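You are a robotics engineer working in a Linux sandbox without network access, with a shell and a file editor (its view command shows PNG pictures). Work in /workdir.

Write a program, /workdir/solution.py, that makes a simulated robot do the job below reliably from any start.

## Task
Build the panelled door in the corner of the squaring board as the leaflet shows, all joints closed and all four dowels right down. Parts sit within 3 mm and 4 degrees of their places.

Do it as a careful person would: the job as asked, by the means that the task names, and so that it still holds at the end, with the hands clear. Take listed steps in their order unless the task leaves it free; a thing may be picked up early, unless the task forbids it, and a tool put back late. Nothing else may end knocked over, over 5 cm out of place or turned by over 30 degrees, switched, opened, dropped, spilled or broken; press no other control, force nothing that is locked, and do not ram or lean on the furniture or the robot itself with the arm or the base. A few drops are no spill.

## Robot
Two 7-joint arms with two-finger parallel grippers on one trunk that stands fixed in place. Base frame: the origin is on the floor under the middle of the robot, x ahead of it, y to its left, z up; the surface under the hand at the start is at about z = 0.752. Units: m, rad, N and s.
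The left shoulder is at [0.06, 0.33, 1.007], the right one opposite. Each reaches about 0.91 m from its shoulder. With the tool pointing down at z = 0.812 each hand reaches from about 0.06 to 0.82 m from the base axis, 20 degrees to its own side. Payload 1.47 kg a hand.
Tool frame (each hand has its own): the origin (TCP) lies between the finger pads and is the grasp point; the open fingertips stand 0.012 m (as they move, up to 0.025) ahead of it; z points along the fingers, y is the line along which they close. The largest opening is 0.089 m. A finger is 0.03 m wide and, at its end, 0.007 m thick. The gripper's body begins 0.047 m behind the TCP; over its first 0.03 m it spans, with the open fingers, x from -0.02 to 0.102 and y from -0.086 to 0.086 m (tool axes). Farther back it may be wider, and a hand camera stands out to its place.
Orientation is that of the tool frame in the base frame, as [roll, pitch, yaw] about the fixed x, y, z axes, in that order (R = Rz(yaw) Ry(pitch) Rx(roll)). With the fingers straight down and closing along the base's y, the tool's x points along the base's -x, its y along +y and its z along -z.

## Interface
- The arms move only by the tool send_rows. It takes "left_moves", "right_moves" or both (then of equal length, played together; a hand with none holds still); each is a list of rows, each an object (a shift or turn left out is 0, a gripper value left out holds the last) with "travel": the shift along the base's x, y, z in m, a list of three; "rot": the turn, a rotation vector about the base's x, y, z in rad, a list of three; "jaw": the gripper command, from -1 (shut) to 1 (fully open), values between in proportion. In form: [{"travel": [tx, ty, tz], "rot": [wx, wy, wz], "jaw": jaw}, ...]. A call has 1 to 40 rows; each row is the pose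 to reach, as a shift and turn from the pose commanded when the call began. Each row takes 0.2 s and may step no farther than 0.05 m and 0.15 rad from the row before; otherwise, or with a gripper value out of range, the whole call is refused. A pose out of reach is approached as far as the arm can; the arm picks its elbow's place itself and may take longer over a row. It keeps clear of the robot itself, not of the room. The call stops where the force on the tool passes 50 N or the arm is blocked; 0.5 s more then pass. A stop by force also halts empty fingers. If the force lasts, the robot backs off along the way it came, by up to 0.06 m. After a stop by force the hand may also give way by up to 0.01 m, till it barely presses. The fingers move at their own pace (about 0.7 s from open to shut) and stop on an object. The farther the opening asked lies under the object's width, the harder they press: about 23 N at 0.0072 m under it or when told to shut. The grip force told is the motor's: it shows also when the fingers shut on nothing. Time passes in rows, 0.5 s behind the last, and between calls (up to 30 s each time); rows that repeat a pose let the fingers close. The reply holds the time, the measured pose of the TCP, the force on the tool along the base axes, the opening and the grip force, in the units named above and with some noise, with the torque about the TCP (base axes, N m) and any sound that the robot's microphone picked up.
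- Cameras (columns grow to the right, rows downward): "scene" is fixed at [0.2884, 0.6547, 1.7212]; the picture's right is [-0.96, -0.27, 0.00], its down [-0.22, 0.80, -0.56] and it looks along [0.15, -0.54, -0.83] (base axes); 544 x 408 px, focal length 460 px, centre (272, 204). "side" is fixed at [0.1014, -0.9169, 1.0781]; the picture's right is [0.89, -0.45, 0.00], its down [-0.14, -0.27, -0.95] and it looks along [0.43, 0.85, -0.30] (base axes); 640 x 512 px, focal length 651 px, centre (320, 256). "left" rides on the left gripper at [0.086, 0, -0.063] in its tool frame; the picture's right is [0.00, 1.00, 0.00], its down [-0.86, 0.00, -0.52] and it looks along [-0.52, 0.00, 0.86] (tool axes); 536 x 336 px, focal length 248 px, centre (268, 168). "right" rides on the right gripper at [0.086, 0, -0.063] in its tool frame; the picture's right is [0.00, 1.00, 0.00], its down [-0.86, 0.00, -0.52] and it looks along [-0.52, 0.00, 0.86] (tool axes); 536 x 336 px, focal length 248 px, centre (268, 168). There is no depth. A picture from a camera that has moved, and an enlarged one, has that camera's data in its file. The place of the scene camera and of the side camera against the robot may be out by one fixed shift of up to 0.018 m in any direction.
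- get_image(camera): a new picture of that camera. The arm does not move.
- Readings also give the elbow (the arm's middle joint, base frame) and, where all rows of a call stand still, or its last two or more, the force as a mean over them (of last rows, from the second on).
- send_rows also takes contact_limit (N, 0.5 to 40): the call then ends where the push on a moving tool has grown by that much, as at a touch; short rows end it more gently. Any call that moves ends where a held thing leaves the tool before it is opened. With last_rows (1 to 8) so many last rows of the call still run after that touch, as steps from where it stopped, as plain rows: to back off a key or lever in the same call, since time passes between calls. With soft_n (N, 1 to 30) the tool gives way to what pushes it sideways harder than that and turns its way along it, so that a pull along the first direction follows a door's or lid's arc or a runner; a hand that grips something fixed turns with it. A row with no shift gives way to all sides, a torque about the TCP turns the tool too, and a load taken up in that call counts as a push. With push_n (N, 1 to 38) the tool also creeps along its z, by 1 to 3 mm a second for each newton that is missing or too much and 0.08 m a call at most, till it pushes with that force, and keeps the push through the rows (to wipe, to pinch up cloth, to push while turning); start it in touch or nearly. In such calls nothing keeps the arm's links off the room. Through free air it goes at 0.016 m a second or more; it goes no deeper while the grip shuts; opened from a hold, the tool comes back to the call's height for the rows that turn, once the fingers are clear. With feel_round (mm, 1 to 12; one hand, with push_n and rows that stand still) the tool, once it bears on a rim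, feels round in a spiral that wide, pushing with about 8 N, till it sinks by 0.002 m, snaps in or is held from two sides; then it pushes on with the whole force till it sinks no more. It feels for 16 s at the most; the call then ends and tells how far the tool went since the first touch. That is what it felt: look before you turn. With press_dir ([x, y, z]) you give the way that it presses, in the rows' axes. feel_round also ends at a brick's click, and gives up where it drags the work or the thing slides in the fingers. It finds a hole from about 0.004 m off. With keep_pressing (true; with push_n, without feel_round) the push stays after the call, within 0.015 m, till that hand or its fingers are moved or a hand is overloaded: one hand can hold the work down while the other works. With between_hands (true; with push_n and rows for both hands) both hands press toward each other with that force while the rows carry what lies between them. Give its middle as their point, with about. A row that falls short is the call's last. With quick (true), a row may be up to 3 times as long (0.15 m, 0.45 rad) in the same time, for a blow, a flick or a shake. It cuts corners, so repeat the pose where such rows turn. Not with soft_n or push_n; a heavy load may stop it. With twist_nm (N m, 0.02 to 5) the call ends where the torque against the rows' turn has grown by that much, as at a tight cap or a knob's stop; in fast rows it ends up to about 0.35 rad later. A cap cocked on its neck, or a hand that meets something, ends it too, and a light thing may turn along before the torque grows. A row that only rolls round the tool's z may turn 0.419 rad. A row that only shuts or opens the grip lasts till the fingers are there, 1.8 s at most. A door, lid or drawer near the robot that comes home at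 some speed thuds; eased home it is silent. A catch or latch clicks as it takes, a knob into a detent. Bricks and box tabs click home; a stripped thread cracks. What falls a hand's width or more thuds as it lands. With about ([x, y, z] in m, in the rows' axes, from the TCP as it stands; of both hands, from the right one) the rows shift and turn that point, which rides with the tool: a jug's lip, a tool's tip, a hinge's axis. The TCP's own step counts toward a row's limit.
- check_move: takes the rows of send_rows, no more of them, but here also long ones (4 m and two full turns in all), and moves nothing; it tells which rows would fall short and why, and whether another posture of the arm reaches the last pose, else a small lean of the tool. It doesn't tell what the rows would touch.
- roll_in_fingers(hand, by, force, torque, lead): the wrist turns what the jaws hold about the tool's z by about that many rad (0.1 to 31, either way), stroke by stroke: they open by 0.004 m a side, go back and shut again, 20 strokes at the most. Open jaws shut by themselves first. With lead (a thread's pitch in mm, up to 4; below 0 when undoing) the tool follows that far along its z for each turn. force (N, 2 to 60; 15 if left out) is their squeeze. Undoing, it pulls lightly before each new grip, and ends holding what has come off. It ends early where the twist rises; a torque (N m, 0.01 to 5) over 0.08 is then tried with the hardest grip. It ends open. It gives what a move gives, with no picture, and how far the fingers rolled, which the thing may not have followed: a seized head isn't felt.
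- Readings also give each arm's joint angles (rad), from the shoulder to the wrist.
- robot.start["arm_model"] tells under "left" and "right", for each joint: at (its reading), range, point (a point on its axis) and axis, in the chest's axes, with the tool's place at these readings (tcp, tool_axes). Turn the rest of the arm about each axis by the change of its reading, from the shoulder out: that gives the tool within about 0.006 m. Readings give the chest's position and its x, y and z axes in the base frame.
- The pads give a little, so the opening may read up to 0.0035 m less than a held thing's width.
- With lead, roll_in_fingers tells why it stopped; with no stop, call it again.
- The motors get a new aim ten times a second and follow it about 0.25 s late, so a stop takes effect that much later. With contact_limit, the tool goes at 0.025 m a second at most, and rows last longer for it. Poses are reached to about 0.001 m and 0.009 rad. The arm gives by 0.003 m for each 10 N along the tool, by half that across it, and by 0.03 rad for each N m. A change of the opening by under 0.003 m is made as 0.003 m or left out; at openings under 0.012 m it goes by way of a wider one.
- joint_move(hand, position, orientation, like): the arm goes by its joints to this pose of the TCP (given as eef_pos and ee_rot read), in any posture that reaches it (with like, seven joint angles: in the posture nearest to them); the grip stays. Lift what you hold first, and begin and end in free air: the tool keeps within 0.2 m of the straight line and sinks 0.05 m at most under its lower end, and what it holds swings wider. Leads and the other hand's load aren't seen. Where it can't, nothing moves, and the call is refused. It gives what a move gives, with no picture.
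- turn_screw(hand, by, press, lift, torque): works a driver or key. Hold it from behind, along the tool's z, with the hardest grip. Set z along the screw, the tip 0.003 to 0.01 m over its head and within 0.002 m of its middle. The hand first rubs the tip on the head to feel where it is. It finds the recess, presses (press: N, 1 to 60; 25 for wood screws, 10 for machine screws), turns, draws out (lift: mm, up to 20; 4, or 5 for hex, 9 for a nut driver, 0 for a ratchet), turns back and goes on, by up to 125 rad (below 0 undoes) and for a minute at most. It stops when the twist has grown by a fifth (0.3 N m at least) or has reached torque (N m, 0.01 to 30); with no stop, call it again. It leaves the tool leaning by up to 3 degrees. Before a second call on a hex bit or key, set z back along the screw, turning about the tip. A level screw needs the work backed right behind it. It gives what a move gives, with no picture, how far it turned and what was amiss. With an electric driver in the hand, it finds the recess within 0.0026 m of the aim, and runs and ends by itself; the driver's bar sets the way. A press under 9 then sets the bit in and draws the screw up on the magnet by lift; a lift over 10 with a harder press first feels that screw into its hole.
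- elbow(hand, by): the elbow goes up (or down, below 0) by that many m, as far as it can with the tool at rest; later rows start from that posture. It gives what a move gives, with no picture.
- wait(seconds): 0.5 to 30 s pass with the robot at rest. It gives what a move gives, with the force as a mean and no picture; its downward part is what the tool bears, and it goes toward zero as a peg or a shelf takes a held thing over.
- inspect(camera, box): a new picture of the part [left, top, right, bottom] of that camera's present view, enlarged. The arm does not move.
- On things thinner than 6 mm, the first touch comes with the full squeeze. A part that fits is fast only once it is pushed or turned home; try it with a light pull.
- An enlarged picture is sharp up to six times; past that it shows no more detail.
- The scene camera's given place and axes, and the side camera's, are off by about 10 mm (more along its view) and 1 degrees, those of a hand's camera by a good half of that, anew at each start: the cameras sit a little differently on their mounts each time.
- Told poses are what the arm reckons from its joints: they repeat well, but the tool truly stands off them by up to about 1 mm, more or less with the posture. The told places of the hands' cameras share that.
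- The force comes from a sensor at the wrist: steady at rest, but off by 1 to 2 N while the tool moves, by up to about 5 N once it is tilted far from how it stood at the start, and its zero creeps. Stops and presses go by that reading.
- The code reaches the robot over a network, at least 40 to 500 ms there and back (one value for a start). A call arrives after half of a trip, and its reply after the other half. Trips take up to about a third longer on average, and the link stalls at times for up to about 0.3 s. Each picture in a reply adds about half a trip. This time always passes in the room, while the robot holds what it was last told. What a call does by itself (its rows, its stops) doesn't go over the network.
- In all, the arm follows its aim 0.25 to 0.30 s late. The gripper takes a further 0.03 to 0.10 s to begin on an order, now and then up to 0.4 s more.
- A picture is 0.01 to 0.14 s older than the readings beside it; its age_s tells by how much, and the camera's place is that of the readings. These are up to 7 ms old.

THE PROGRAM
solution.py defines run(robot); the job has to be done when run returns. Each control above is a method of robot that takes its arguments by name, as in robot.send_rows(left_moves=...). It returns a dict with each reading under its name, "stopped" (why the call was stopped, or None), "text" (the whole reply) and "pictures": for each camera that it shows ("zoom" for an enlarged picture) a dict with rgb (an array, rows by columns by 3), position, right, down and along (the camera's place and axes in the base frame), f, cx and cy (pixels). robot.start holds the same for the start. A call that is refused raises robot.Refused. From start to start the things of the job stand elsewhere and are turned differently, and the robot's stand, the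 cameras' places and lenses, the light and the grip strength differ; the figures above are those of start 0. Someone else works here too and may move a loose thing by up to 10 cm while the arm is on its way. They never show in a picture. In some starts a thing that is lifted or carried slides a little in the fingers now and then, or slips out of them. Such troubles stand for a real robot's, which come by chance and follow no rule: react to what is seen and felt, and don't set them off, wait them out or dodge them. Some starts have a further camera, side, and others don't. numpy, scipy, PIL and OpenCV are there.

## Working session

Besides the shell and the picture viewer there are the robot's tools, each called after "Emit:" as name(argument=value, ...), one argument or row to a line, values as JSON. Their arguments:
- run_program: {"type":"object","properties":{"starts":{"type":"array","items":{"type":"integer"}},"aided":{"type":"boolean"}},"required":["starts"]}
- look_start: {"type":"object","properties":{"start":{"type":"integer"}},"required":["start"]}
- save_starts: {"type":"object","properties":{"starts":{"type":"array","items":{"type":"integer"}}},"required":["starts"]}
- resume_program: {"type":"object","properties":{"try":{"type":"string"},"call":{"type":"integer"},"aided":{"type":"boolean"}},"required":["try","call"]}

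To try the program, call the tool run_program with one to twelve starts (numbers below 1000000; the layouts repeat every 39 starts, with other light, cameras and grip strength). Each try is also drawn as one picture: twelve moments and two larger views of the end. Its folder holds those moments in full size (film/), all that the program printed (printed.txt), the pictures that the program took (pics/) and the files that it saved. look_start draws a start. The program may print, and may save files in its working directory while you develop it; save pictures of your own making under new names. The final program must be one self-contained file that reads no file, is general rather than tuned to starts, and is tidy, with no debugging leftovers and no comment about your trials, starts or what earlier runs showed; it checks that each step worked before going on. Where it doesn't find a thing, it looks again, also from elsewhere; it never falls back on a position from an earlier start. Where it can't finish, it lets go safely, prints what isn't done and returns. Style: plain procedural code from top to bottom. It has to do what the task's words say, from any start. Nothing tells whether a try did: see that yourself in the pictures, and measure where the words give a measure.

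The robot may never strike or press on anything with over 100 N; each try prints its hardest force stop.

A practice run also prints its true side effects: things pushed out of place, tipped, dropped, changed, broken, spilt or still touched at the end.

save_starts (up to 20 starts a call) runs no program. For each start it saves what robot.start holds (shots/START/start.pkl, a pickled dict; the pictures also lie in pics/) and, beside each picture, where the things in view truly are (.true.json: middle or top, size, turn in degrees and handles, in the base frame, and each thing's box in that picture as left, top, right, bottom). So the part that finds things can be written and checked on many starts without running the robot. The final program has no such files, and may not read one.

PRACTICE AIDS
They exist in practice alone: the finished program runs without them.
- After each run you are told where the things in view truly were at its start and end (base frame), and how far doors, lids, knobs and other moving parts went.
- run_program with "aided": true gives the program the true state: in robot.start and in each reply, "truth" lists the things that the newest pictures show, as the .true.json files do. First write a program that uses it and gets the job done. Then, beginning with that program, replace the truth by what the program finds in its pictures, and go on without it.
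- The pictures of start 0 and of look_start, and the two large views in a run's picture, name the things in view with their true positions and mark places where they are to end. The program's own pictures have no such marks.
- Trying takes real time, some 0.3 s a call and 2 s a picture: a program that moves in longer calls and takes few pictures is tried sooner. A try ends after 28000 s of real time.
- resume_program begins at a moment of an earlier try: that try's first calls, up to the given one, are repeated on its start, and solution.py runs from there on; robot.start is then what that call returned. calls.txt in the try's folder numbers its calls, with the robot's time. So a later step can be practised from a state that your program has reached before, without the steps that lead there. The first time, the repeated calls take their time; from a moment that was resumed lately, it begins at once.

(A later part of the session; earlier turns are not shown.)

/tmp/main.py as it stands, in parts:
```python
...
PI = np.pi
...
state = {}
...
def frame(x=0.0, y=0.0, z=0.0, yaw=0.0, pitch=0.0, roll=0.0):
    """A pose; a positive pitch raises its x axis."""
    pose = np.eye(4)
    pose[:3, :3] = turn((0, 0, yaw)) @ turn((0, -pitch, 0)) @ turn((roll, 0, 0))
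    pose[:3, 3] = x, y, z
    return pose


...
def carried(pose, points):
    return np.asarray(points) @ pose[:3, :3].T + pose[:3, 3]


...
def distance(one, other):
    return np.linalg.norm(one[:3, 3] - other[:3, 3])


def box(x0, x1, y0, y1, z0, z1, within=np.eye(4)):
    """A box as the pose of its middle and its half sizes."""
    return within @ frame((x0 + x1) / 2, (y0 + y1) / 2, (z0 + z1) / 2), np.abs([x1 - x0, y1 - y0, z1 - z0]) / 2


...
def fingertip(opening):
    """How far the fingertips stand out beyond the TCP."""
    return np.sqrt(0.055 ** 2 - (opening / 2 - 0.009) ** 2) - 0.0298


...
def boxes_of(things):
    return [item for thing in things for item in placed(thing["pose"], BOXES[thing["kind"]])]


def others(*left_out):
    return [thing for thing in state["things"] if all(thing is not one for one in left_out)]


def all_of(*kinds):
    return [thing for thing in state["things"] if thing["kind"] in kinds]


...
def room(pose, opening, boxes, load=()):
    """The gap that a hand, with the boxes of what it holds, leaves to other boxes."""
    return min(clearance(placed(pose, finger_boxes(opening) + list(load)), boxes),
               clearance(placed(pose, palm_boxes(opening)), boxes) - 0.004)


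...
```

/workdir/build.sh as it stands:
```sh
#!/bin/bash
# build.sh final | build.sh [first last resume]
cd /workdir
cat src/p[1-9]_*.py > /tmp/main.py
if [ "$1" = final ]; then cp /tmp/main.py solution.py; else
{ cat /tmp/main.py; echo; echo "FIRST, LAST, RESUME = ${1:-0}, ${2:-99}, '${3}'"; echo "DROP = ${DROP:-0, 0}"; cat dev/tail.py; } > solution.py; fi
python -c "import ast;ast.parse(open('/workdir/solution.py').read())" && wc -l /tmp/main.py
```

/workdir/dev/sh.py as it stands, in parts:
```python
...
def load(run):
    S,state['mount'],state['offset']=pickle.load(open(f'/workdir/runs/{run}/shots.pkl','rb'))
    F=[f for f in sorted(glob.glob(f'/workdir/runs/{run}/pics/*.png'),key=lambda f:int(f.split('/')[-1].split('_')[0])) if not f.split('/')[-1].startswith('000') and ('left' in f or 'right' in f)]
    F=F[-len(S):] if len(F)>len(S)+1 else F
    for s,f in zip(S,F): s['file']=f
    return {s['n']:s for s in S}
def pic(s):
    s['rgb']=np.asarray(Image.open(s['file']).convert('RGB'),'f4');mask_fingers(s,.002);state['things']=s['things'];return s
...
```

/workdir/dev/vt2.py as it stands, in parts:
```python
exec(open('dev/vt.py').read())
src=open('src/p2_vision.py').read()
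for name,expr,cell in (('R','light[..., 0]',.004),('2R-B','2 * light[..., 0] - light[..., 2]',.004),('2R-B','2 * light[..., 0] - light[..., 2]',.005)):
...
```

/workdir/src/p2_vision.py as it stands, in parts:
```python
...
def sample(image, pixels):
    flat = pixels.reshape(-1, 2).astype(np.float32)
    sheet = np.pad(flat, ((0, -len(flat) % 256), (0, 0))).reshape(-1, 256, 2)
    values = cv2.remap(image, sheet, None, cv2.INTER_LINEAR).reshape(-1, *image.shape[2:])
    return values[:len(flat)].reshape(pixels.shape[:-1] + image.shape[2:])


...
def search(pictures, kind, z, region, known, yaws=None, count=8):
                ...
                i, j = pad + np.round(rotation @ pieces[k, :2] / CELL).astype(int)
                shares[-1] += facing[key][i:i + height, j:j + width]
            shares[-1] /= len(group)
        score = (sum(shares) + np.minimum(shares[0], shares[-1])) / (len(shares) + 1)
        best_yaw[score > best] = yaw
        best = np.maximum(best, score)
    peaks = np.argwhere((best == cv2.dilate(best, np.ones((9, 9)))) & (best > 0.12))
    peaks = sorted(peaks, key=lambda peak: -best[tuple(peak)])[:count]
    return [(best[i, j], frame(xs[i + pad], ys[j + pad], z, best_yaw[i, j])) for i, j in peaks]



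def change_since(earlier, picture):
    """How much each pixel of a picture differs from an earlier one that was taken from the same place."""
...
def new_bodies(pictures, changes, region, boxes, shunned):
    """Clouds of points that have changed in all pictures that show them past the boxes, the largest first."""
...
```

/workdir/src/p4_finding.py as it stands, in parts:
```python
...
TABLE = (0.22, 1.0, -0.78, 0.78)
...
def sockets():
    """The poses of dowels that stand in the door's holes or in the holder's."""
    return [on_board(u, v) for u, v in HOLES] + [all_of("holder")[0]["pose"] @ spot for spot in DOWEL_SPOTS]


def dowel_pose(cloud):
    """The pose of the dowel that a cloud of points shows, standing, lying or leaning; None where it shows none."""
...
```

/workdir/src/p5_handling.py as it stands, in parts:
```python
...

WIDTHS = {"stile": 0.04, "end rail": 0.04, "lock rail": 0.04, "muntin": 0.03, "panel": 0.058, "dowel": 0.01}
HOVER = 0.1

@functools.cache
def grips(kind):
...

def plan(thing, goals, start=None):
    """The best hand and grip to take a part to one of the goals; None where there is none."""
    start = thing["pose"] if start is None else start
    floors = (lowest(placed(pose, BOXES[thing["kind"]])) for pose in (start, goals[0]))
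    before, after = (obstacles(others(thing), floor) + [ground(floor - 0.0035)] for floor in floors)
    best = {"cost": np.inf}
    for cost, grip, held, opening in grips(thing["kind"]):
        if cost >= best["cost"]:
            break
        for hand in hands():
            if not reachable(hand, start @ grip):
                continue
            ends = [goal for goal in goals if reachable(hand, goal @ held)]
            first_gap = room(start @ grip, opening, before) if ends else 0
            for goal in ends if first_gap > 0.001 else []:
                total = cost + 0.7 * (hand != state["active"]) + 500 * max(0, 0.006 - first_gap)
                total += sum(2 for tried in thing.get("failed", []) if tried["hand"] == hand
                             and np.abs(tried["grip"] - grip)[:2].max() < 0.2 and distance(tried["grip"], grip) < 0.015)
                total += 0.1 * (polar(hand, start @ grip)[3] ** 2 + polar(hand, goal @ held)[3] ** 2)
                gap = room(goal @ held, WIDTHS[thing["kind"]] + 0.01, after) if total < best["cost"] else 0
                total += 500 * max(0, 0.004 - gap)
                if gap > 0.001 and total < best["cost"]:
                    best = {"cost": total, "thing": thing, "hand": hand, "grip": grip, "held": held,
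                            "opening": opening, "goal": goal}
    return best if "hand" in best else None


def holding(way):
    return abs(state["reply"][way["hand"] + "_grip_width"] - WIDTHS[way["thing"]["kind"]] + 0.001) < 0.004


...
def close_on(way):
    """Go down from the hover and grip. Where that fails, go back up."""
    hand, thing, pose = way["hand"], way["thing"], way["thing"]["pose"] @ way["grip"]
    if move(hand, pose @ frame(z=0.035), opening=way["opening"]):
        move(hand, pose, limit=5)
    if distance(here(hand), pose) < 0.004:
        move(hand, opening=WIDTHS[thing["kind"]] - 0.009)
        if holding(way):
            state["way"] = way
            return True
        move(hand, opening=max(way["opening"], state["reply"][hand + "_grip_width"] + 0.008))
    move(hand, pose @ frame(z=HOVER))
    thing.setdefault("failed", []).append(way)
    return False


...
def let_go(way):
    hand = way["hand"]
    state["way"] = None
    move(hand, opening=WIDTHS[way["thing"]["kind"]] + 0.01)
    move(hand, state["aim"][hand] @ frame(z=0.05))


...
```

```bash
cd /workdir && cat src/p6*.py; cat dev/tail.py
```

```text
# ---------------------------------------------------------------- the job

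BAYS = (0.0825, 0.2075)


def set_first_stile():
    slot, entry = on_board(0.02, 0.145, PI / 2), on_board(0.22, 0.156, PI / 2)
    stile = choose("stile", entry)
    for _ in range(4):
        if not lies_at(stile, slot, 0.025, 0.1):
            fetch(stile, entry, 0.006, 0.06)
        if push_in(stile, slot, 0.02, 0.07, 0.003) < 0.004:
            u, v = board_place(stile["pose"])
            short = push(on_board(0.022, 0.29, -PI / 2), v - 0.145 + 0.008, 0.01, height=0.01)
            stile["pose"] = on_board(u, 0.145 + max(short, 0), PI / 2)
            push_in(stile, slot, 0.02, 0.07, 0.003)
        inspect(stile)
        if lies_at(stile, slot, 0.0025, 0.02):
            stile["slot"] = slot
            return
    raise Unfinished("the first stile does not sit in the corner")


def set_rail(kind, v, yaw):
    slot, entry = on_board(0.101, v, yaw), on_board(0.15, np.clip(v, 0.045, 0.26), yaw)
    rail = choose(kind, entry)
    for _ in range(3):
        way, lane = grab(rail, entry, slot), v
        if v < 0.03:
            lead(way, 0.14, v + 0.008)
            lead(way, 0.14, v - 0.003, 4)
            lane = board_place(held_pose(way))[1]
        for offset in (0.0003, 0.002, -0.0015, 0.004):
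            lead(way, 0.136, lane + offset)
            lead(way, 0.098, lane + offset)
            if board_place(held_pose(way))[0] < 0.104 or not holding(way):
                break
        else:
            lead(way, 0.15, lane + offset)
        release(way)
        if lies_at(rail, slot, 0.004, 0.05):
            rail["slot"] = slot
            return
    raise Unfinished(f"the {kind} does not go into the stile")


def enter_bay(way, v):
    """Slide a panel or muntin in between the rails. A muntin first eases their tenons apart with its own."""
    lead(way, 0.226, v)
    if way["thing"]["kind"] == "panel":
        return lead(way, 0.165, v)
    if not (lead(way, 0.205, v + 0.001) and lead(way, 0.181, v + 0.001)):
        return False
    for offset in (-0.0015, 0.0055, 0.0018):
        lead(way, 0.181, v + offset, 4)
    return lead(way, 0.165, v + 0.0018) and lead(way, 0.14, v + 0.0008)


def in_bay(thing, v):
    u, across, height = relative(on_board(0, 0), thing["pose"])[:3, 3]
    return u < 0.172 and abs(across - v) < 0.005 and height < 0.003


def set_in_bay(kind, u, v):
    slot, entry = on_board(u, v, PI / 2), on_board(0.235, v, PI / 2)
    thing = choose(kind, entry)
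    for _ in range(4):
        if not in_bay(thing, v):
            way = grab(thing, entry, on_board(0.165 if kind == "panel" else 0.14, v, PI / 2))
            for offset in (0.0005, 0.0025, -0.0012, 0.0045):
                if enter_bay(way, v + offset) or not holding(way):
                    break
                lead(way, 0.23, v + offset)
            release(way)
        if in_bay(thing, v):
            push_in(thing, slot, WIDTHS[kind] / 2, 0.05, 0.0)
            inspect(thing)
        if lies_at(thing, slot, 0.005, 0.06) and board_place(thing["pose"])[0] < u + 0.002:
            thing["slot"] = slot
            return
    raise Unfinished(f"the {kind} does not go in between the rails")


def square_up():
    """Push the frame against the left fence."""
    return push(on_board(0.101, 0.29, -PI / 2), 0.012, 0.07, 0.004, 0.01)


def set_second_stile():
    slot, entry = on_board(0.182, 0.145, -PI / 2), on_board(0.24, 0.145, -PI / 2)
    stile = choose("stile", entry)
    fetch(stile, entry)
    for offset in (0.0005, 0.002, -0.001, 0.0035, -0.0025):
        square_up()
        way = grab(stile, entry if board_place(stile["pose"])[0] > 0.225 else stile["pose"], on_board(0.214, 0.145, -PI / 2))
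        lead(way, 0.22, 0.145 + offset)
        lead(way, 0.214, 0.145 + offset)
        release(way)
        if push_in(stile, slot, 0.02, 0.07, 0.003) < 0.004:
            square_up()
            push_in(stile, slot, 0.02, 0.07, 0.003)
        inspect(stile)
        if lies_at(stile, slot, 0.003, 0.02):
            stile["slot"] = slot
            return
    raise Unfinished("the second stile does not go onto the tenons")


def entries(socket):
    """The poses in which a dowel may be let go in a hole."""
    return [socket @ frame(z=0.006, yaw=yaw) for yaw in np.arange(12) * PI / 6]


def plan_dowel(dowel, socket):
    """A way to a hole, or else to a free hole or the door's top, from where the dowel can be taken on."""
    free = [pose for pose in sockets() if all(distance(pose, one["pose"]) > 0.01 for one in all_of("dowel"))]
    rests = [on_board(0.101, 0.145, yaw) @ frame(-0.025, 0, 0.025, pitch=-PI / 2) for yaw in np.arange(4) * PI / 2]
    either_end_up = [dowel["pose"], dowel["pose"] @ frame(z=0.05, roll=PI)][:1 + (dowel["pose"][2, 2] < 0.3)]
    for stop in [socket] + free + rests:
        if stop is socket or plan(dowel, entries(socket), stop):
            ways = [plan(dowel, entries(stop) if stop[2, 2] > 0.5 else [stop], pose) for pose in either_end_up]
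            if any(ways):
                best = np.argmin([way["cost"] if way else np.inf for way in ways])
                dowel["pose"] = either_end_up[best]
                return ways[best]
    raise Unfinished("a dowel cannot be taken to its hole")


def take_dowel(way):
    """Look that the holder is still in its place and grip a dowel. Where that fails, find out where it is now."""
    hand, dowel, holder = way["hand"], way["thing"], all_of("holder")[0]
    planned = dowel["pose"]
    use(hand)
    travel(hand, planned @ way["grip"] @ frame(z=HOVER), FULL_OPENING)
    stored = [one for one in all_of("dowel") if distance(one["pose"], holder["pose"] @ one["spot"]) < 0.001]
    if any(one is dowel for one in stored):
        if not confirm([look(hand)], holder):
            find_again(hand, holder)
        for one in stored:
            one["pose"] = holder["pose"] @ one["spot"]
        if distance(planned, dowel["pose"]) > 0.005 or distance(here(hand), planned @ way["grip"] @ frame(z=HOVER)) > 0.01:
            return False
    else:
        settle(hand)
    if close_on(way):
        return True
    find_dowel(dowel)
    return False


def drop_in(way):
    """Carry the dowel in the hand to its hole, feel for the hole and let the dowel down into it."""
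    hand, dowel, goal = way["hand"], way["thing"], way["goal"] @ way["held"]
    if move(hand, raised(state["aim"][hand], 0.035)) and holding(way):
        haul(hand, raised(goal, 0.034), dowel, placed(np.linalg.inv(way["held"]), BOXES["dowel"]))
        settle(hand)
    for x, y in ((0, 0), (1, 0), (-1, 0), (0, 1), (0, -1), (2, 0), (-2, 0), (3, 0), (-3, 0), (4, 0), (-4, 0)):
        height = here(hand)[2, 3] - goal[2, 3]
        if not holding(way) or height < 0.009:
            break
        shift = frame(*turn((0, 0, heading(goal))) @ (0.0025 * x, 0.0025 * y, 0))
        if x or y:
            move(hand, raised(state["aim"][hand], 0.006), raised(shift @ goal, height + 0.006))
        move(hand, shift @ goal, limit=5, step=0.004)
    entered = way["goal"][2, 2] > 0.5 and distance(held_pose(way), way["goal"]) < 0.014
    dowel["pose"] = raised(way["goal"], -0.006) if entered else grounded(held_pose(way))
    let_go(way)
    if not entered:
        find_dowel(dowel)


def press_down(dowel):
    """Press on a dowel with the fingertips. True where its top is felt at the right height."""
    way = plan(dowel, [dowel["pose"]])
    if way is None:
        return False
    hand, lean = way["hand"], np.arccos(min(1, way["held"][2, 2]))
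    top = raised(way["goal"] @ way["held"], 0.018 + 0.004 * np.tan(lean)) @ frame(z=fingertip(0) - fingertip(0.01))
    use(hand)
    travel(hand, raised(top, 0.03), 0.004)
    move(hand, raised(top, -0.006), limit=6, step=0.004)
    proud = here(hand)[2, 3] - top[2, 3]
    move(hand, raised(top, 0.04))
    return -0.004 < proud < 0.0025


def set_dowel(socket):
    dowel = choose("dowel", socket)
    for _ in range(10):
        if distance(dowel["pose"], socket) > 0.004:
            way = plan_dowel(dowel, socket)
            if take_dowel(way):
                drop_in(way)
        elif press_down(dowel):
            dowel["slot"] = socket
            return
        else:
            find_dowel(dowel)
    raise Unfinished("a dowel does not go down")


def set_dowels():
    """Fill the holes, beginning with the one farthest from the holder."""
    view_dowel_paths()
    for socket in sorted(sockets()[:4], key=lambda pose: -distance(pose, all_of("holder")[0]["pose"])):
        set_dowel(socket)


def check_door():
    """Push the door into the corner once more, and look at all its parts."""
    square_up()
    push(on_board(0.202, 0.145, PI), 0.01, 0.07)
    middle = on_board(0.101, 0.145)
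    pictures = [look_at(nearer_hand(middle), middle[:3, 3], (0.04, side, 0.27)) for side in (0.07, -0.07)]
    for thing in all_of("stile", "end rail", "lock rail", "muntin"):
        if not (confirm(pictures, thing, 0.003) and lies_at(thing, thing["slot"], 0.0035, 0.06)):
            print(f"One {thing['kind']} was not seen in its place at the end.")


STEPS = [
    ("finding the parts", survey, ()),
    ("the first stile", set_first_stile, ()),
    ("the left rail", set_rail, ("end rail", 0.02, PI)),
    ("the right rail", set_rail, ("end rail", 0.27, 0.0)),
    ("the lock rail", set_rail, ("lock rail", 0.145, 0.0)),
    *((f"the {side} {name}", set_in_bay, (name.split()[-1], u, v))
      for name, u in (("far panel", 0.063), ("muntin", 0.101), ("near panel", 0.139))
      for side, v in zip(("left", "right"), BAYS)),
    ("the second stile", set_second_stile, ()),
    ("the dowels", set_dowels, ()),
    ("the last check", check_door, ()),
]


def begin(robot):
    state.update(robot=robot, reply=robot.start, things=[], way=None, active="right",
                 mount={hand: np.eye(4) for hand in SIDES}, offset={hand: np.eye(4) for hand in SIDES},
                 opening={hand: FULL_OPENING for hand in SIDES})
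    state["aim"] = {hand: here(hand) for hand in SIDES}
    state["shoulder"] = {hand: np.add(robot.start["chest position"], robot.start["arm_model"][hand]["point"][0])
                         for hand in SIDES}


def clear_away():
    """Set down whatever is held and take the hands away."""
    hand, way = state["active"], state["way"]
    if way:
        move(hand, raised(state["aim"][hand], min(0, TABLE_TOP - held_pose(way)[2, 3])), limit=3)
        let_go(way)
    park(hand)


def run(robot):
    begin(robot)
    done = 0
    try:
        park("left")
        for _, step, arguments in STEPS:
            step(*arguments)
            done += 1
    except (Unfinished, robot.Refused) as trouble:
        print(f"Stopped: {trouble}. Not done: {', '.join(name for name, _, _ in STEPS[done:])}.")
    clear_away()


# ======== development tail
import pickle, time, traceback, os
np.set_printoptions(suppress=True, linewidth=200)
DEV = {"n": 0, "truth": [], "shots": [], "depth": 0}
KN = {'door stile': 'stile', 'end rail': 'end rail', 'lock rail': 'lock rail', 'short muntin': 'muntin', 'raised panel': 'panel', 'peg holder': 'holder', 'leaflet': 'leaflet', 'walnut dowel': 'dowel'}
def log(*a):
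    with open('log.txt', 'a') as f: print(' ' * DEV['depth'] + ' '.join(map(str, a)), file=f)
def show(p):
    if p is None: return '-'
    if all_of('board') and -.05 < board_place(p)[0] < .33 and -.05 < board_place(p)[1] < .33:
        q = relative(on_board(0, 0), p); return 'B(%.1f %.1f %.1f %.1f)' % (*q[:3, 3] * 1e3, np.degrees(heading(q)))
    return '(%.1f %.1f %.1f %.1f)' % (*p[:3, 3] * 1e3, np.degrees(heading(p)))
def true_of(t):
    c = [q for q in DEV['truth'] if KN.get(q['name']) == t['kind']]
    if not c: return ''
    q = min(c, key=lambda q: np.linalg.norm(np.array(q['centre'][:2]) - t['pose'][:2, 3]))
    e = relative(t['pose'], frame(*q['centre'][:2], q['foot_top_z'][0], np.radians(q['yaw'] + (90 if 'rail' in q['name'] else 0))))
    return 'truth-est(%.1f %.1f %.1f %.0f tilt %s)' % (*e[:3, 3] * 1e3, np.degrees(heading(e)), q['tilt'])
class Spy:
    def __init__(s, r): s.r = r; s.start = r.start; s.Refused = r.Refused
    def __getattr__(s, name):
        def f(**k):
            if name == 'send_rows' and DEV.pop('drop', None):
                key = [a for a in k if a.endswith('_moves')][0]; rows = k[key]; i = int(RNG.integers(0, max(1, len(rows) - 2)))
                jaw = rows[0]['jaw']; rows = rows[:i + 1] + [dict(q, jaw=min(1, jaw + .45)) for q in rows[i + 1:i + 4]]
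                s.r.send_rows(**{key: rows}); r = dict(s.r.send_rows(**{key: [{'jaw': jaw}] * 2}), stopped='INJECTED at row %d of %d' % (i, len(k[key]))); DEV['n'] += 2
                state['reply'] = r; log('!! DROP', r['stopped'], show(here(key[:-6]))); return r
            try: r = getattr(s.r, name)(**k)
            except s.r.Refused as e: log('!! REFUSED', name, str(e)[:200]); raise
            DEV['n'] += 1
            if r.get('truth') is not None and r.get('pictures'): DEV['truth'] = r['truth']
            if name in ('send_rows', 'joint_move'):
                h = k.get('hand') or ('left' if 'left_moves' in k else 'right'); state['reply'] = r; q = r[h + '_joint angles']
                snd = [l for l in r['text'].split('\n') if any(w in l.lower() for w in ('sound', 'thud', 'click', 'short', 'left the', 'slip'))]
                log('#%d' % DEV['n'], h[0], 'J' if 'hand' in k else '%d L%s' % (len(k[h + '_moves']), k.get('contact_limit', '')), show(here(h)), 'F', r[h + '_force'], 'w', r[h + '_grip_width'], r[h + '_finger_force'], 'j3,5,7 %.2f %.2f %.2f' % (q[2], q[4], q[6]), 't', r['time_s'], (r['stopped'] or '')[:110], *snd)
            return r
        return f
def traced(name, before, after):
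    inner = globals()[name]
    def f(*a, **k):
        log('>' + name, before(*a, **k)); DEV['depth'] += 1
        try: r = inner(*a, **k)
        finally: DEV['depth'] -= 1
        if after: log('<' + name, after(r, *a, **k))
        return r
    globals()[name] = f
def wayinfo(w, *a):
    g = w['grip']; r = Rotation.from_matrix(g[:3, :3]).as_euler('ZYX', degrees=True)
    return '%s %s cost %.1f shift %.0f z %.1f ypr %s open %.0f from %s to %s' % (w['hand'], w['thing']['kind'], w['cost'], g[0, 3] * 1e3, g[2, 3] * 1e3, np.round(r), w['opening'] * 1e3, show(w['thing']['pose']), show(w['goal']))
_look, _confirm, _depth, _move = look, confirm, groove_depth, move
def look(hand):
    p = _look(hand)
    DEV['shots'].append({**{k: v for k, v in p.items() if k not in ('rgb', 'clear')}, 'n': DEV['n'], 'truth': DEV['truth'], 'things': [{k: v for k, v in t.items() if k != 'failed'} for t in state['things']]})
    pickle.dump((DEV['shots'], state['mount'], state['offset']), open('shots.pkl', 'wb'))
    log('#%d picture' % DEV['n'], hand)
    return p
def confirm(pictures, thing, reach=0.005):
    old = thing['pose']
    r = _confirm(pictures, thing, reach)
    f = thing if r else fit(pictures, thing['kind'], thing['pose'], others(thing), reach)
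    log('confirm', r, thing['kind'], show(f['pose']), 'moved %.1f' % (distance(old, f['pose']) * 1e3), np.round(f['support'], 2), round(f['seen'], 2), true_of(f))
    return r
def groove_depth(p, rail, side):
    d = _depth(p, rail, side); log('groove', side, round(float(d), 3), true_of(rail)); return d
def move(hand, *path, **k):
    r = _move(hand, *path, **k)
    if r and path and distance(here(hand), path[-1]) > .004: log('!! OFF', np.round((here(hand) - path[-1])[:3, 3] * 1e3, 1), np.round(turn_vector(relative(path[-1], here(hand))), 3))
    return r
_haul = haul
def haul(hand, goal, held, load):
    if RNG.random() < DROP[held['kind'] == 'dowel'] and held.get('drops', 0) < (DROP + (1,))[2]:
        DEV['drop'] = True; held['drops'] = held.get('drops', 0) + 1
    return _haul(hand, goal, held, load)
RNG = np.random.default_rng()
def dinfo(p):
    if p is None: return 'none'
    c = carried(p, (0, 0, .025)); T = [q for q in DEV['truth'] if q['name'] == 'walnut dowel']
    q = min(T, key=lambda q: np.linalg.norm(q['centre'] - c)) if T else None
    return '%s mid %s axis %s' % (show(frame(*c)), np.round(c, 4), np.round(p[:3, 2], 2)) + (' truth-est %s yaw %s tilt %s' % (np.round((q['centre'] - c) * 1e3, 1), q['yaw'], q['tilt']) if q else '')
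_find_dowel = find_dowel
def find_dowel(d):
    n0 = len(DEV['shots']); log('>find_dowel', show(d['pose']), np.round(d['pose'][:2, 3], 3)); _find_dowel(d); log('<find_dowel', dinfo(d['pose']))
    T = {tuple(q['centre']): q for s in DEV['shots'][n0:] for q in s['truth'] if q['name'] == 'walnut dowel'}
    T = [q for q in T.values() if all(np.linalg.norm(q['centre'] - carried(o['pose'], (0, 0, .025))) > .008 for o in all_of('dowel') if o is not d)]
    if T and CHEAT:
        q = T[-1]; log('!! TRUE', q['centre'], q['yaw'], q['tilt'])
        if np.linalg.norm(q['centre'] - carried(d['pose'], (0, 0, .025))) > .006:
            log('!! CHEAT'); d['pose'] = frame(*q['centre'], np.radians(q['yaw'] + 90), -np.radians(q['tilt'])) @ frame(z=-.025)
CHEAT = True
traced('drag', lambda t: (t['kind'], show(t['pose'])), lambda r, t: show(t['pose']))
for _n in ('take', 'take_dowel'): traced(_n, wayinfo, lambda r, *a: r)
for _n in ('carry', 'drop_in'): traced(_n, lambda w: '', None)
traced('press_down', lambda w: '', lambda r, w: r)
traced('find_again', lambda h, t: (h, t['kind'], show(t['pose'])), lambda r, h, t: (show(t['pose']), 'tilt %.0f' % np.degrees(np.arccos(min(1, t['pose'][2, 2]))), true_of(t)))
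traced('push', lambda face, *a, **k: (show(face), np.round(a, 4)), lambda r, *a, **k: 'short %.1f' % (r * 1e3))
def stepper(i, name, step):
    def f(*a):
        if i < FIRST or i > LAST: return
        log('==== step', i, name, 'after call', DEV['n'], 'real', round(time.time() - DEV['t0']), 'cpu', round(time.process_time()))
        pickle.dump(({k: v for k, v in state.items() if k not in ('robot', 'reply', 'earlier')}, DEV['n']), open('state%d.pkl' % i, 'wb'))
        step(*a)
        if i == 0:
            for t in state['things']: log(t['kind'], np.round(t['pose'][:2, 3], 4), round(np.degrees(heading(t['pose']))), np.round(t.get('support', 0), 2), round(float(t.get('merit', 0)), 2))
            log('offset', np.round(state['offset']['left'][:2, 3] * 1e3, 1))
    return f
STEPS = [(n, stepper(i, n, s), a) for i, (n, s, a) in enumerate(STEPS)]
_run, _begin, _park = run, begin, park
def begin(robot):
    if not RESUME: return _begin(robot)
    saved, DEV['n'] = pickle.load(open('/workdir/runs/%s/state%d.pkl' % (RESUME, FIRST), 'rb'))
    state.update(saved, robot=robot, reply=robot.start)
    if 'left_eef_pos' not in robot.start: command('wait', seconds=.5)
    def once(h): globals()['park'] = _park
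    globals()['park'] = once
def run(robot):
    DEV['t0'] = time.time()
    try: _run(Spy(robot))
    except Exception: log(traceback.format_exc()); print(traceback.format_exc()[-600:])
    log('==== end', DEV['n'], 'real', round(time.time() - DEV['t0']), 'cpu', round(time.process_time()))
```

```bash
cd /workdir && ls runs/017_start7 runs/017_start7/pics | head -60; cat dev/sh.py; tail -30 runs/017_start7/log.txt | cut -c1-220
```

```text
runs/017_start7:
calls.txt
film
film.png
log.txt
pics
printed.txt
shots.pkl
solution.py
state12.pkl

runs/017_start7/pics:
569_right.json
569_right.png
577_left.json
577_left.png
581_left.json
581_left.png
585_left.json
585_left.png
589_left.json
589_left.png
593_left.json
593_left.png
598_left.json
598_left.png
602_left.json
602_left.png
614_left.json
614_left.png
618_left.json
618_left.png
622_left.json
622_left.png
626_left.json
626_left.png
631_left.json
631_left.png
635_left.json
635_left.png
import pickle,glob,sys,time,re
exec(open('/tmp/main.py').read())
from PIL import Image
np.set_printoptions(suppress=True,linewidth=200)
def load(run):
    S,state['mount'],state['offset']=pickle.load(open(f'/workdir/runs/{run}/shots.pkl','rb'))
    F=[f for f in sorted(glob.glob(f'/workdir/runs/{run}/pics/*.png'),key=lambda f:int(f.split('/')[-1].split('_')[0])) if not f.split('/')[-1].startswith('000') and ('left' in f or 'right' in f)]
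    F=F[-len(S):] if len(F)>len(S)+1 else F
    for s,f in zip(S,F): s['file']=f
    return {s['n']:s for s in S}
def pic(s):
    s['rgb']=np.asarray(Image.open(s['file']).convert('RGB'),'f4');mask_fingers(s,.002);state['things']=s['things'];return s
def draw(p,things,sc=2):
    im=cv2.resize(p['rgb'].astype('u1'),None,fx=sc,fy=sc,interpolation=cv2.INTER_CUBIC)
    for t in things:
        if t['kind'] not in EDGES: continue
        P,sl,off,g=find_edges(p,t,.0015,near_boxes(t,[o for o in things if o is not t]))
        for u,o in zip(project(p,P),off):
            cv2.circle(im,tuple(((u+.5)*sc*16-8).astype(int)),14,(0,255,0) if abs(o)<1 else (255,0,255),-1,cv2.LINE_AA,4)
    return im
def sheet(ims,cols,out='/tmp/a.png'):
    ims=list(ims)+[np.zeros_like(ims[0])]*(-len(ims)%cols)
    Image.fromarray(np.vstack([np.hstack(ims[i:i+cols]) for i in range(0,len(ims),cols)]).astype('u1')).save(out)
if __name__=='__main__' and sys.argv[0].endswith('sh.py'):
    S=load(sys.argv[1]);N=list(map(int,sys.argv[3:]));sc=float(sys.argv[2])
    ims=[]
    for n in N:
        im=cv2.resize(pic(S[n])['rgb'].astype('u1'),None,fx=sc,fy=sc,interpolation=cv2.INTER_CUBIC);cv2.putText(im,str(n),(4,16),0,.55,(255,0,255),1);ims.append(im)
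    sheet(ims,min(len(N),int(3/sc)))
  File "solution.py", line 1533, in f
    step(*a)
    ~~~~^^^^
  File "solution.py", line 1370, in set_dowels
    set_dowel(socket)
    ~~~~~~~~~^^^^^^^^
  File "solution.py", line 1357, in set_dowel
    drop_in(way)
    ~~~~~~~^^^^^
  File "solution.py", line 1474, in f
    try: r = inner(*a, **k)
             ~~~~~^^^^^^^^^
  File "solution.py", line 1333, in drop_in
    find_dowel(dowel)
    ~~~~~~~~~~^^^^^^^
  File "solution.py", line 1514, in find_dowel
    n0 = len(DEV['shots']); log('>find_dowel', show(d['pose']), np.round(d['pose'][:2, 3], 3)); _find_dowel(d); log('<find_dowel', dinfo(d['pose']))
                                                                                                ~~~~~~~~~~~^^^
  File "solution.py", line 873, in find_dowel
    clouds = new_bodies(pictures, list(map(change_since, state["earlier"], pictures)), TABLE, boxes_of(others(dowel)), shunned)
  File "solution.py", line 479, in new_bodies
    changed = np.array([sample(change * picture["clear"], project(picture, grid)) > 0.1
                        ~~~~~~^^^^^^^^^^^^^^^^^^^^^^^^^^^^^^^^^^^^^^^^^^^^^^^^^^^
  File "solution.py", line 284, in sample
    values = cv2.remap(image, sheet, None, cv2.INTER_LINEAR).reshape(-1, *image.shape[2:])
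             ~~~~~~~~~^^^^^^^^^^^^^^^^^^^^^^^^^^^^^^^^^^^^^^
cv2.error: OpenCV(4.12.0) /io/opencv/modules/imgproc/src/imgwarp.cpp:1713: error: (-215:Assertion failed) dst.cols < SHRT_MAX && dst.rows < SHRT_MAX && src.cols < SHRT_MAX && src.rows < SHRT_MAX in function 'remap'


==== end 579 real 124 cpu 5
```

```bash
cd /workdir && python - <<'E'
import re
s=open('src/p2_vision.py').read()
s=s.replace('''    return [(best[i, j], frame(xs[i + pad], ys[j + pad], z, best_yaw[i, j])) for i, j in peaks]



''','''    return [(best[i, j], frame(xs[i + pad], ys[j + pad], z, best_yaw[i, j])) for i, j in peaks]


''')
s=s.replace('''    sheet = np.pad(flat, ((0, -len(flat) % 256), (0, 0))).reshape(-1, 256, 2)
''','''    row = 1 + int(np.sqrt(len(flat)))
    sheet = np.pad(flat, ((0, row * row - len(flat)), (0, 0))).reshape(row, row, 2)
''')
open('src/p2_vision.py','w').write(s)
s=open('src/p4_finding.py').read()
s=s.replace('''    clouds = new_bodies(pictures, list(map(change_since, state["earlier"], pictures)), TABLE, boxes_of(others(dowel)), shunned)
''','''    places = np.array(taken + sockets())[:, :2, 3]
    region = np.transpose([places.min(axis=0) - 0.15, places.max(axis=0) + 0.15]).ravel()
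    clouds = new_bodies(pictures, list(map(change_since, state["earlier"], pictures)), region, boxes_of(others(dowel)), shunned)
''')
open('src/p4_finding.py','w').write(s)
E
DROP="0, 1" ./build.sh 12 99 015_start7
cat > dev/fd.py <<'E'
# offline find_dowel: fd.py run index-of-first-after-shot
exec(open('/workdir/dev/sh.py').read().split("if __name__")[0])
run=sys.argv[1]
S,state['mount'],state['offset']=pickle.load(open(f'/workdir/runs/{run}/shots.pkl','rb'))
F=sorted(glob.glob(f'/workdir/runs/{run}/pics/*.png'),key=lambda f:int(f.split('/')[-1].split('_')[0]))[-len(S):]
for s,f in zip(S,F): s['file']=f
ref=int(sys.argv[3]) if len(sys.argv)>3 else 0
k=int(sys.argv[2]) if int(sys.argv[2])>=0 else len(S)-6
if k>len(S): k=[s['n'] for s in S].index(k)
if ref>len(S): ref=[s['n'] for s in S].index(ref)
E=[pic(s) for s in S[ref:ref+6]];P=[pic(s) for s in S[k:k+6]]
T={tuple(q['centre']):q for s in P for q in s['truth'] if q['name']=='walnut dowel'}
for q in T.values(): print(q['centre'],q['yaw'],q['tilt'])
D=all_of('dowel')
dowel=[d for d in D if 'slot' not in d and distance(d['pose'],all_of('holder')[0]['pose']@d['spot'])>.001][0]
t=time.time()
taken = sockets()[4:] + [one["pose"] for one in all_of("dowel") if one is not dowel]
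shunned = [box(-0.009, 0.009, -0.009, 0.009, 0, 0.06, pose) for pose in taken]
places = np.array(taken + sockets())[:, :2, 3]
region = np.transpose([places.min(axis=0) - 0.15, places.max(axis=0) + 0.15]).ravel()
C=list(map(change_since,E,P))
clouds=new_bodies(P,C,region,boxes_of(others(dowel)),shunned)
print('time',time.time()-t)
for c in clouds:
    p=dowel_pose(c);print(len(c),np.round(c.mean(0),4),np.round(np.ptp(c,axis=0),3),None if p is None else (np.round(carried(p,(0,0,.025)),4),np.round(p[:3,2],2)))
ims=[]
for p,c in zip(P,C):
    im=p['rgb'].copy();m=(c*p['clear']>.1).astype('u1');im[(cv2.dilate(m,None)-m)>0]=(0,255,0);ims.append(im)
sheet(ims,3)
E
python dev/fd.py 017_start7 -1
```

```text
1429 /tmp/main.py
[0.74, 0.441, 0.771] -81.0 0
[0.783, 0.448, 0.771] -81.0 0
[0.698, 0.088, 0.777] -39.0 90
[0.79, 0.405, 0.771] -81.0 0
time 3.3409409523010254
373 [0.6984 0.0886 0.7759] [0.038 0.046 0.016] (array([0.6968, 0.0867, 0.777 ]), array([0.62, 0.78, 0.  ]))
22 [0.702  0.0921 0.755 ] [0.002 0.012 0.002] None
2 [0.7032 0.102  0.768 ] [0.    0.002 0.   ] None
```

View /tmp/a.png

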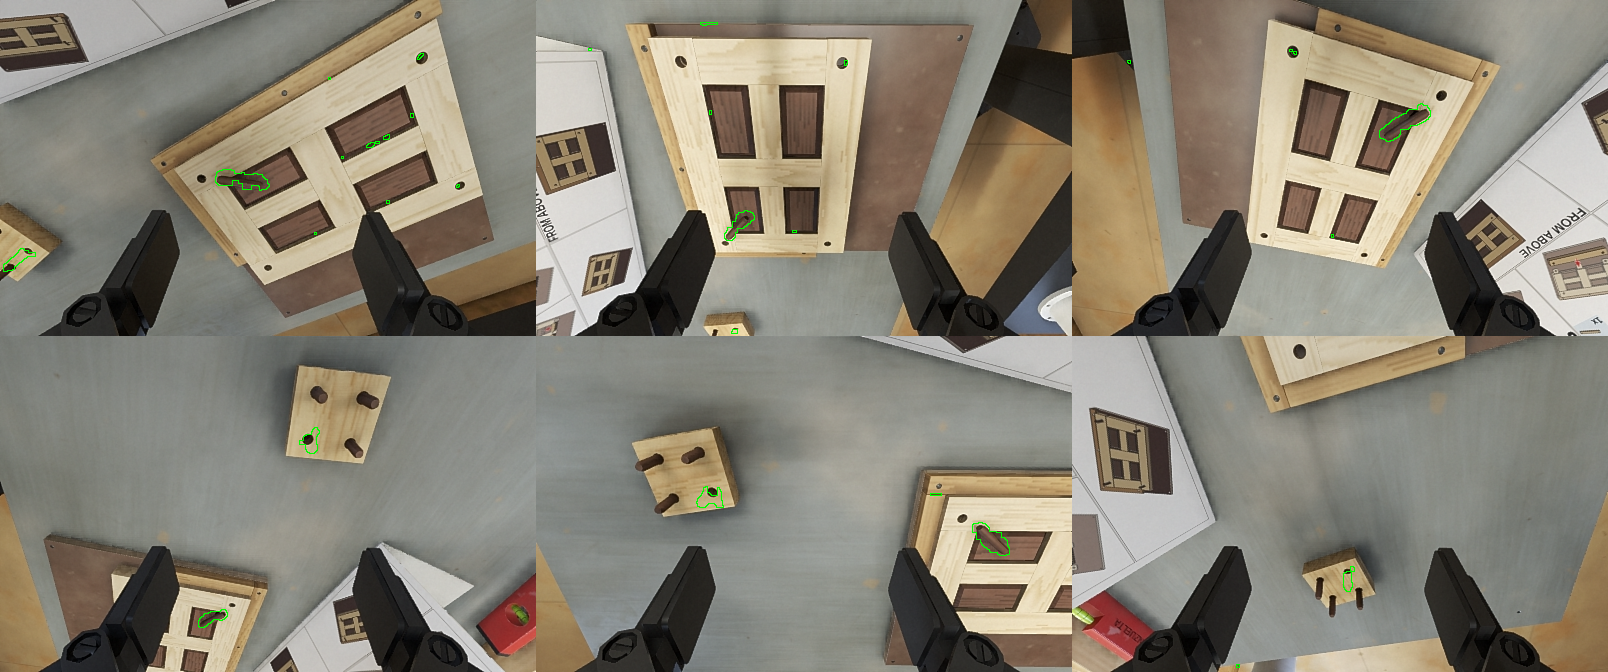

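Emit:
resume_program(
  try="runs/015_start7",
  call=515,
  aided=true,
)

```text
start 7: the program ran to its end; ended at 1127 s after 125 calls; force stops 0; side effects: none; picture: runs/018_start7/film.png
truly, at the start (base frame, m): door stile middle [0.594, 0.216, 0.75], turned -4.0 degrees; end rail middle [0.535, 0.364, 0.75], turned -90.0 degrees; short muntin middle [0.708, -0.249, 0.75], turned -108.0 degrees; raised panel middle [0.552, -0.221, 0.75], turned -89.0 degrees; raised panel middle [0.464, -0.229, 0.75], turned -77.0 degrees; door stile middle [0.579, 0.298, 0.75], turned -2.0 degrees; end rail middle [0.532, 0.506, 0.75], turned 37.0 degrees; short muntin middle [0.576, -0.501, 0.75], turned 9.0 degrees; raised panel middle [0.605, -0.354, 0.75], turned -87.0 degrees; raised panel middle [0.467, -0.366, 0.75], turned -96.0 degrees; lock rail middle [0.869, -0.324, 0.75], turned 104.0 degrees; walnut dowel middle [0.74, 0.441, 0.771], turned -81.0 degrees; walnut dowel middle [0.783, 0.448, 0.771], turned -81.0 degrees; walnut dowel middle [0.747, 0.398, 0.771], turned -81.0 degrees; walnut dowel middle [0.79, 0.405, 0.771], turned -81.0 degrees; peg holder middle [0.765, 0.423, 0.752], turned -81.0 degrees
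truly, at the end (base frame, m): door stile middle [0.726, 0.0, 0.762], turned -90.0 degrees; end rail middle [0.645, 0.125, 0.762], turned -90.0 degrees; short muntin middle [0.647, 0.063, 0.762], turned -90.0 degrees; raised panel middle [0.684, 0.063, 0.762], turned -90.0 degrees; raised panel middle [0.684, -0.062, 0.762], turned -90.0 degrees; door stile middle [0.565, 0.001, 0.762], turned 90.0 degrees; end rail middle [0.645, -0.124, 0.762], turned 90.0 degrees; short muntin middle [0.646, -0.062, 0.762], turned 90.0 degrees; raised panel middle [0.608, 0.063, 0.762], turned 90.0 degrees; raised panel middle [0.608, -0.062, 0.762], turned -90.0 degrees; lock rail middle [0.645, 0.001, 0.762], turned 90.0 degrees; walnut dowel middle [0.739, 0.442, 0.771], turned -81.0 degrees; walnut dowel middle [0.782, 0.449, 0.771], turned -81.0 degrees; walnut dowel middle [0.804, 0.245, 0.745], turned -5.0 degrees
Stopped: a dowel cannot be taken to its hole. Not done: the dowels, the last check.
```

```bash
cd /workdir && cat dev/dl.sh; dev/dl.sh 018_start7 | cut -c1-230
```

```text
#!/bin/bash
sed -n '/==== step 12/,$p' /workdir/runs/$1/log.txt | grep -E "====|!!|take_dowel|find_dowel|press_down [TF]|STOP|stopped|Error|line [0-9]|confirm F" | grep -v "held thing left\|<take_dowel True" | sed 's/ F \[/ [/; s/ j3,5,7 [-0-9. ]* t / t /; s/stopped in row \([0-9]*\) ([a-z]* hand): the force on the tool changed.*/STOP\1/; s/  */ /g' | cut -c1-160
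==== step 12 the dowels after call 515 real 0 cpu 1
>take_dowel left dowel cost 0.0 shift 0 z 57.1 ypr [0. 0. 0.] open 24 from (746.7 398.6 746.0 9.3) to B(177.0 270.0 6.0 150.0)
 !! DROP INJECTED at row 10 of 20 B(84.6 142.3 105.9 161.0)
 >find_dowel B(84.3 142.1 0.0 161.0) [0.662 0.003]
 <find_dowel B(52.9 94.4 25.0 -180.0) mid [0.6935 0.0507 0.777 ] axis [-0.3 -0.95 0. ] truth-est [5.5 5.3 0. ] yaw 163.0 tilt 90
 !! TRUE [0.699, 0.056, 0.777] 163.0 90
 !! CHEAT
>take_dowel right dowel cost 8.2 shift -23 z 53.3 ypr [180. 38. 0.] open 24 from B(40.1 65.1 25.0 73.0) to B(177.0 270.0 6.0 -30.0)
 #597 r 10 L6 B(176.0 269.7 74.6 -165.1) [-0.5, -1.1, -0.9] w 0.0012 1.4 t 1052.7 STOP10
<press_down True
>take_dowel left dowel cost 2.0 shift -12 z 53.7 ypr [ 0. -30. 0.] open 24 from (790.4 405.7 746.0 9.4) to B(25.0 270.0 6.0 150.0)
 !! DROP INJECTED at row 4 of 19 B(-49.8 -44.9 87.3 173.1)
 >find_dowel (808.6 188.7 740.0 -6.9) [0.809 0.189]
 <find_dowel (802.0 245.2 745.0 0.0) mid [0.802 0.2452 0.745 ] axis [-0.13 -0.99 0. ] truth-est [ 2. -0.2 0. ] yaw -5.0 tilt 90
 !! TRUE [0.804, 0.245, 0.745] -5.0 90
==== end 640 real 243 cpu 18
```

View /workdir/runs/018_start7/film.png

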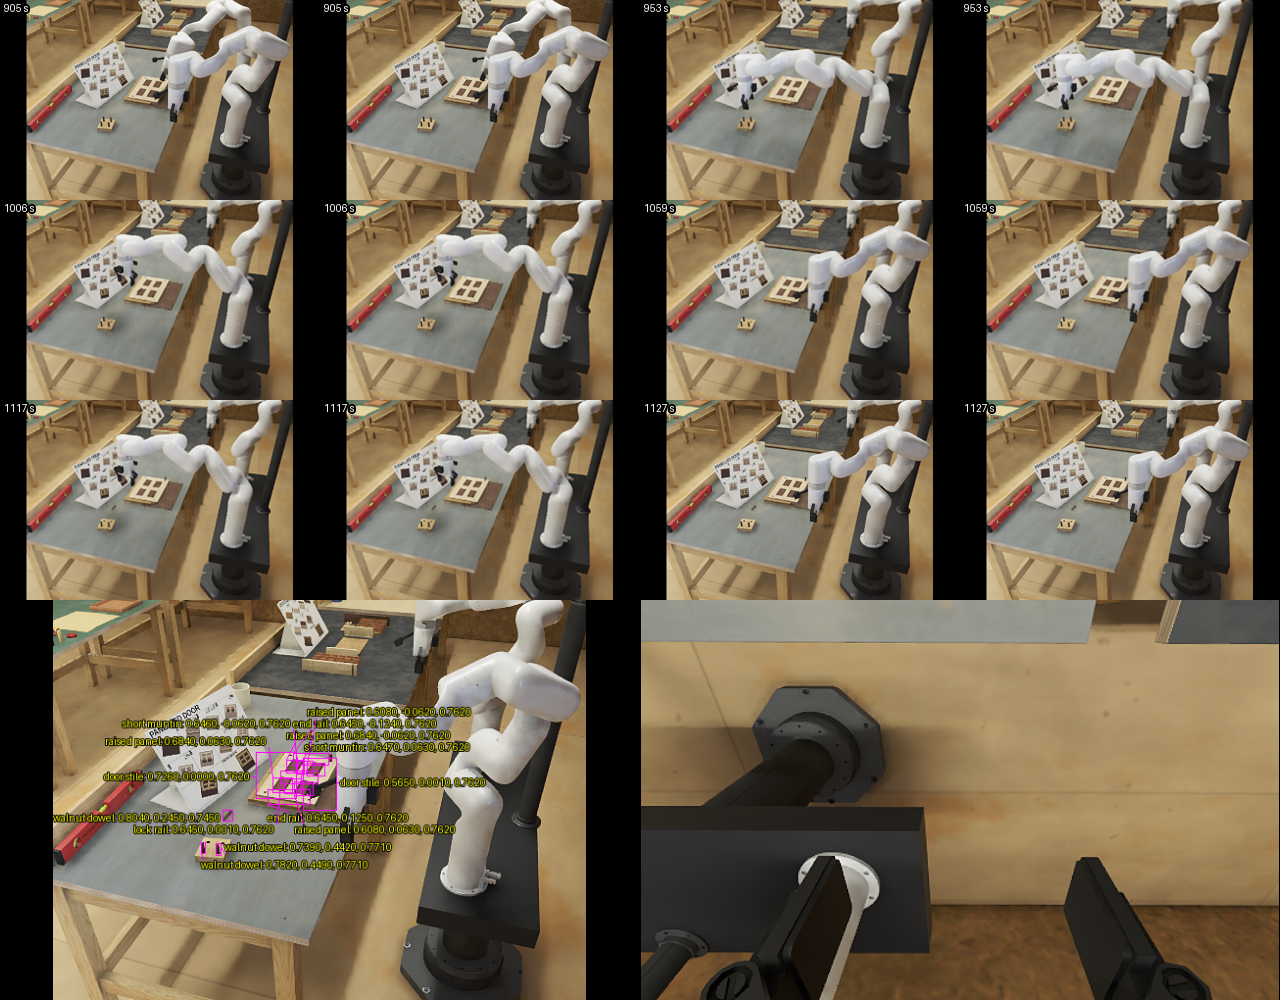

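```bash
cd /workdir && python - <<'E'
s=open('src/p5_handling.py').read()
a=s.index('@functools.cache');b=s.index('def plan(thing')
s=s[:a]+'''def dowel_grips():
    """From above for a dowel that stands; with the corners of the fingertips, across or endwise, for one that lies."""
    for yaw, pitch in itertools.product(np.arange(8) * PI / 4, (0, 0.17, 0.35, 0.52)):
        yield 2.5 * pitch, frame(0, 0, 0.032, yaw, pitch), 0.01
    for yaw, pitch in itertools.product((0, PI), (0.67, 0.78, 0.9, 1.02, 1.3, PI / 2)):
        yield 6 + 2 * abs(pitch - 0.78), frame(0.0047, 0, 0.043, pitch=pitch) @ frame(-0.015, yaw=yaw), 0.01
    for yaw, side, pitch in itertools.product((0, PI), (PI / 2, -PI / 2), (0.3, 0.55, 0.8)):
        under = frame(0.0045, 0, 0.025, pitch=PI / 2) @ frame(yaw=side, pitch=pitch)
        yield 8 + pitch, under @ frame(0.015, yaw=yaw), 0.05


@functools.cache
def grips(kind):
    """Ways to grip a part, the plainest first: cost, the hand's pose in the part's frame as it takes the part and
    once the part has lined up with the pads, the part's width there, and the opening to come with."""
    options = []
    if kind == "dowel":
        for (cost, tips, width), margin in itertools.product(dowel_grips(), (0.016, 0.008)):
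            grip = tips @ frame(z=fingertip(width))
            options.append((cost + (margin < 0.01), grip, grip, width, width + margin))
        return sorted(options, key=lambda option: option[0])
    width, to_tcp = WIDTHS[kind], frame(z=fingertip(WIDTHS[kind]))
    shifts = {"stile": 0.03, "muntin": 0.01, "panel": 0.01}.get(kind, 0.02) * np.arange(-2, 3)
    flank = 0.0126 if kind == "panel" else 0.02
    for shift, yaw, pitch, roll, (height, cost), margin in itertools.product(
            shifts, (0, PI), 0.174 * np.arange(-3, 4), 0.065 * np.arange(-4, 5),
            ((0.003, 0), (0.008, 0.6), (0.014, 2)), (0.014, 0.008)):
        margin += 0.017 * abs(roll)
        height += 0.015 * abs(np.sin(pitch)) + (width + margin) / 2 * abs(roll)
        if height + width / 2 * abs(roll) < flank - 0.0045 + 0.009 * abs(np.sin(pitch)):
            cost += abs(shift) / shifts[-1] + 2.5 * abs(pitch) + 15 * abs(roll) + (margin < 0.0139)
            options.append((cost, frame(shift, 0, height, yaw, pitch, roll) @ to_tcp,
                            frame(shift, 0, height, yaw, pitch) @ to_tcp, width, width + margin))
    return sorted(options, key=lambda option: option[0])


'''+s[b:]
s=s.replace('"panel": 0.058, "dowel": 0.01}','"panel": 0.058}')
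s=s.replace('for cost, grip, held, opening in grips','for cost, grip, held, width, opening in grips')
s=s.replace('room(goal @ held, WIDTHS[thing["kind"]] + 0.01, after)','room(goal @ held, width + 0.01, after)')
s=s.replace('''"opening": opening, "goal": goal}''','''"width": width, "opening": opening, "goal": goal}''')
s=s.replace('''WIDTHS[way["thing"]["kind"]] + 0.001) < 0.004''','''way["width"] + 0.001) < 0.004''')
s=s.replace('''opening=WIDTHS[thing["kind"]] - 0.009)''','''opening=way["width"] - 0.009)''')
s=s.replace('''opening=WIDTHS[way["thing"]["kind"]] + 0.01)''','''opening=way["width"] + 0.01)''')
open('src/p5_handling.py','w').write(s)
E
grep -n WIDTHS src/*.py; ./build.sh; cat dev/dt.py
```

```text
src/p5_handling.py:5:WIDTHS = {"stile": 0.04, "end rail": 0.04, "lock rail": 0.04, "muntin": 0.03, "panel": 0.058}
src/p5_handling.py:30:    width, to_tcp = WIDTHS[kind], frame(z=fingertip(WIDTHS[kind]))
src/p6_job.py:78:            push_in(thing, slot, WIDTHS[kind] / 2, 0.05, 0.0)
1437 /tmp/main.py
import pickle,time,sys
exec(open('/tmp/main.py').read())
np.set_printoptions(suppress=True,precision=3,linewidth=200)
rng=np.random.default_rng(0)
for run in ('015_start7','015_start6','015_start3'):
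    saved,_=pickle.load(open(f'runs/{run}/state12.pkl','rb'));state.update(saved)
    d=all_of('dowel')[0];H=all_of('holder')[0]['pose']
    for k in range(14):
        hole=sockets()[k%4];f=rng.random();x,y=(H[:2,3]*(1-f)+hole[:2,3]*f)+rng.normal(0,.03,2)
        d['pose']=frame(x,y,surface(x,y)+.005,rng.random()*6.28,-PI/2)@frame(z=-.025)
        if clearance(boxes_of([d]),boxes_of(others(d)))<-.001: continue
        t=time.time()
        try: w=plan_dowel(d,hole);print(run,k,np.array([x,y,d['pose'][2,3]]),w['hand'],'%.1f'%w['cost'],Rotation.from_matrix(w['grip'][:3,:3]).as_euler('ZYX'),'direct',distance(w['goal'],hole)<.01,'%.1fs'%(time.time()-t))
        except Unfinished as e: print(run,k,np.array([x,y,d['pose'][2,3]]),e,'%.1fs'%(time.time()-t))
```

```bash
cd /workdir && sed -i 's/range(14)/range(24)/; s/rng.normal(0,.03,2)/rng.normal(0,.04,2)/; s/Rotation.from_matrix(w\[.grip.\]\[:3,:3\]).as_euler(.ZYX.)/w["width"]/' dev/dt.py && time python dev/dt.py | grep -v "direct True" 
```

```text
015_start7 5 [0.818 0.382 0.745] a dowel cannot be taken to its hole 2.2s
015_start7 8 [0.781 0.392 0.769] left 10.5 0.05 direct False 2.1s
015_start7 9 [0.738 0.189 0.745] left 8.4 0.01 direct False 0.5s
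015_start7 11 [0.676 0.267 0.745] left 8.5 0.01 direct False 5.1s
015_start7 17 [0.661 0.226 0.745] left 8.4 0.01 direct False 0.9s
015_start7 21 [0.759 0.057 0.769] left 9.5 0.05 direct False 1.8s
015_start6 4 [0.623 0.063 0.745] right 8.3 0.01 direct False 10.2s
015_start6 11 [0.592 0.167 0.745] a dowel cannot be taken to its hole 5.1s
015_start3 16 [0.759 0.175 0.745] left 9.2 0.05 direct False 2.8s
015_start3 22 [0.613 0.097 0.745] right 8.6 0.05 direct False 5.4s
real	1m2.978s
user	1m2.883s
sys	0m0.198s
```

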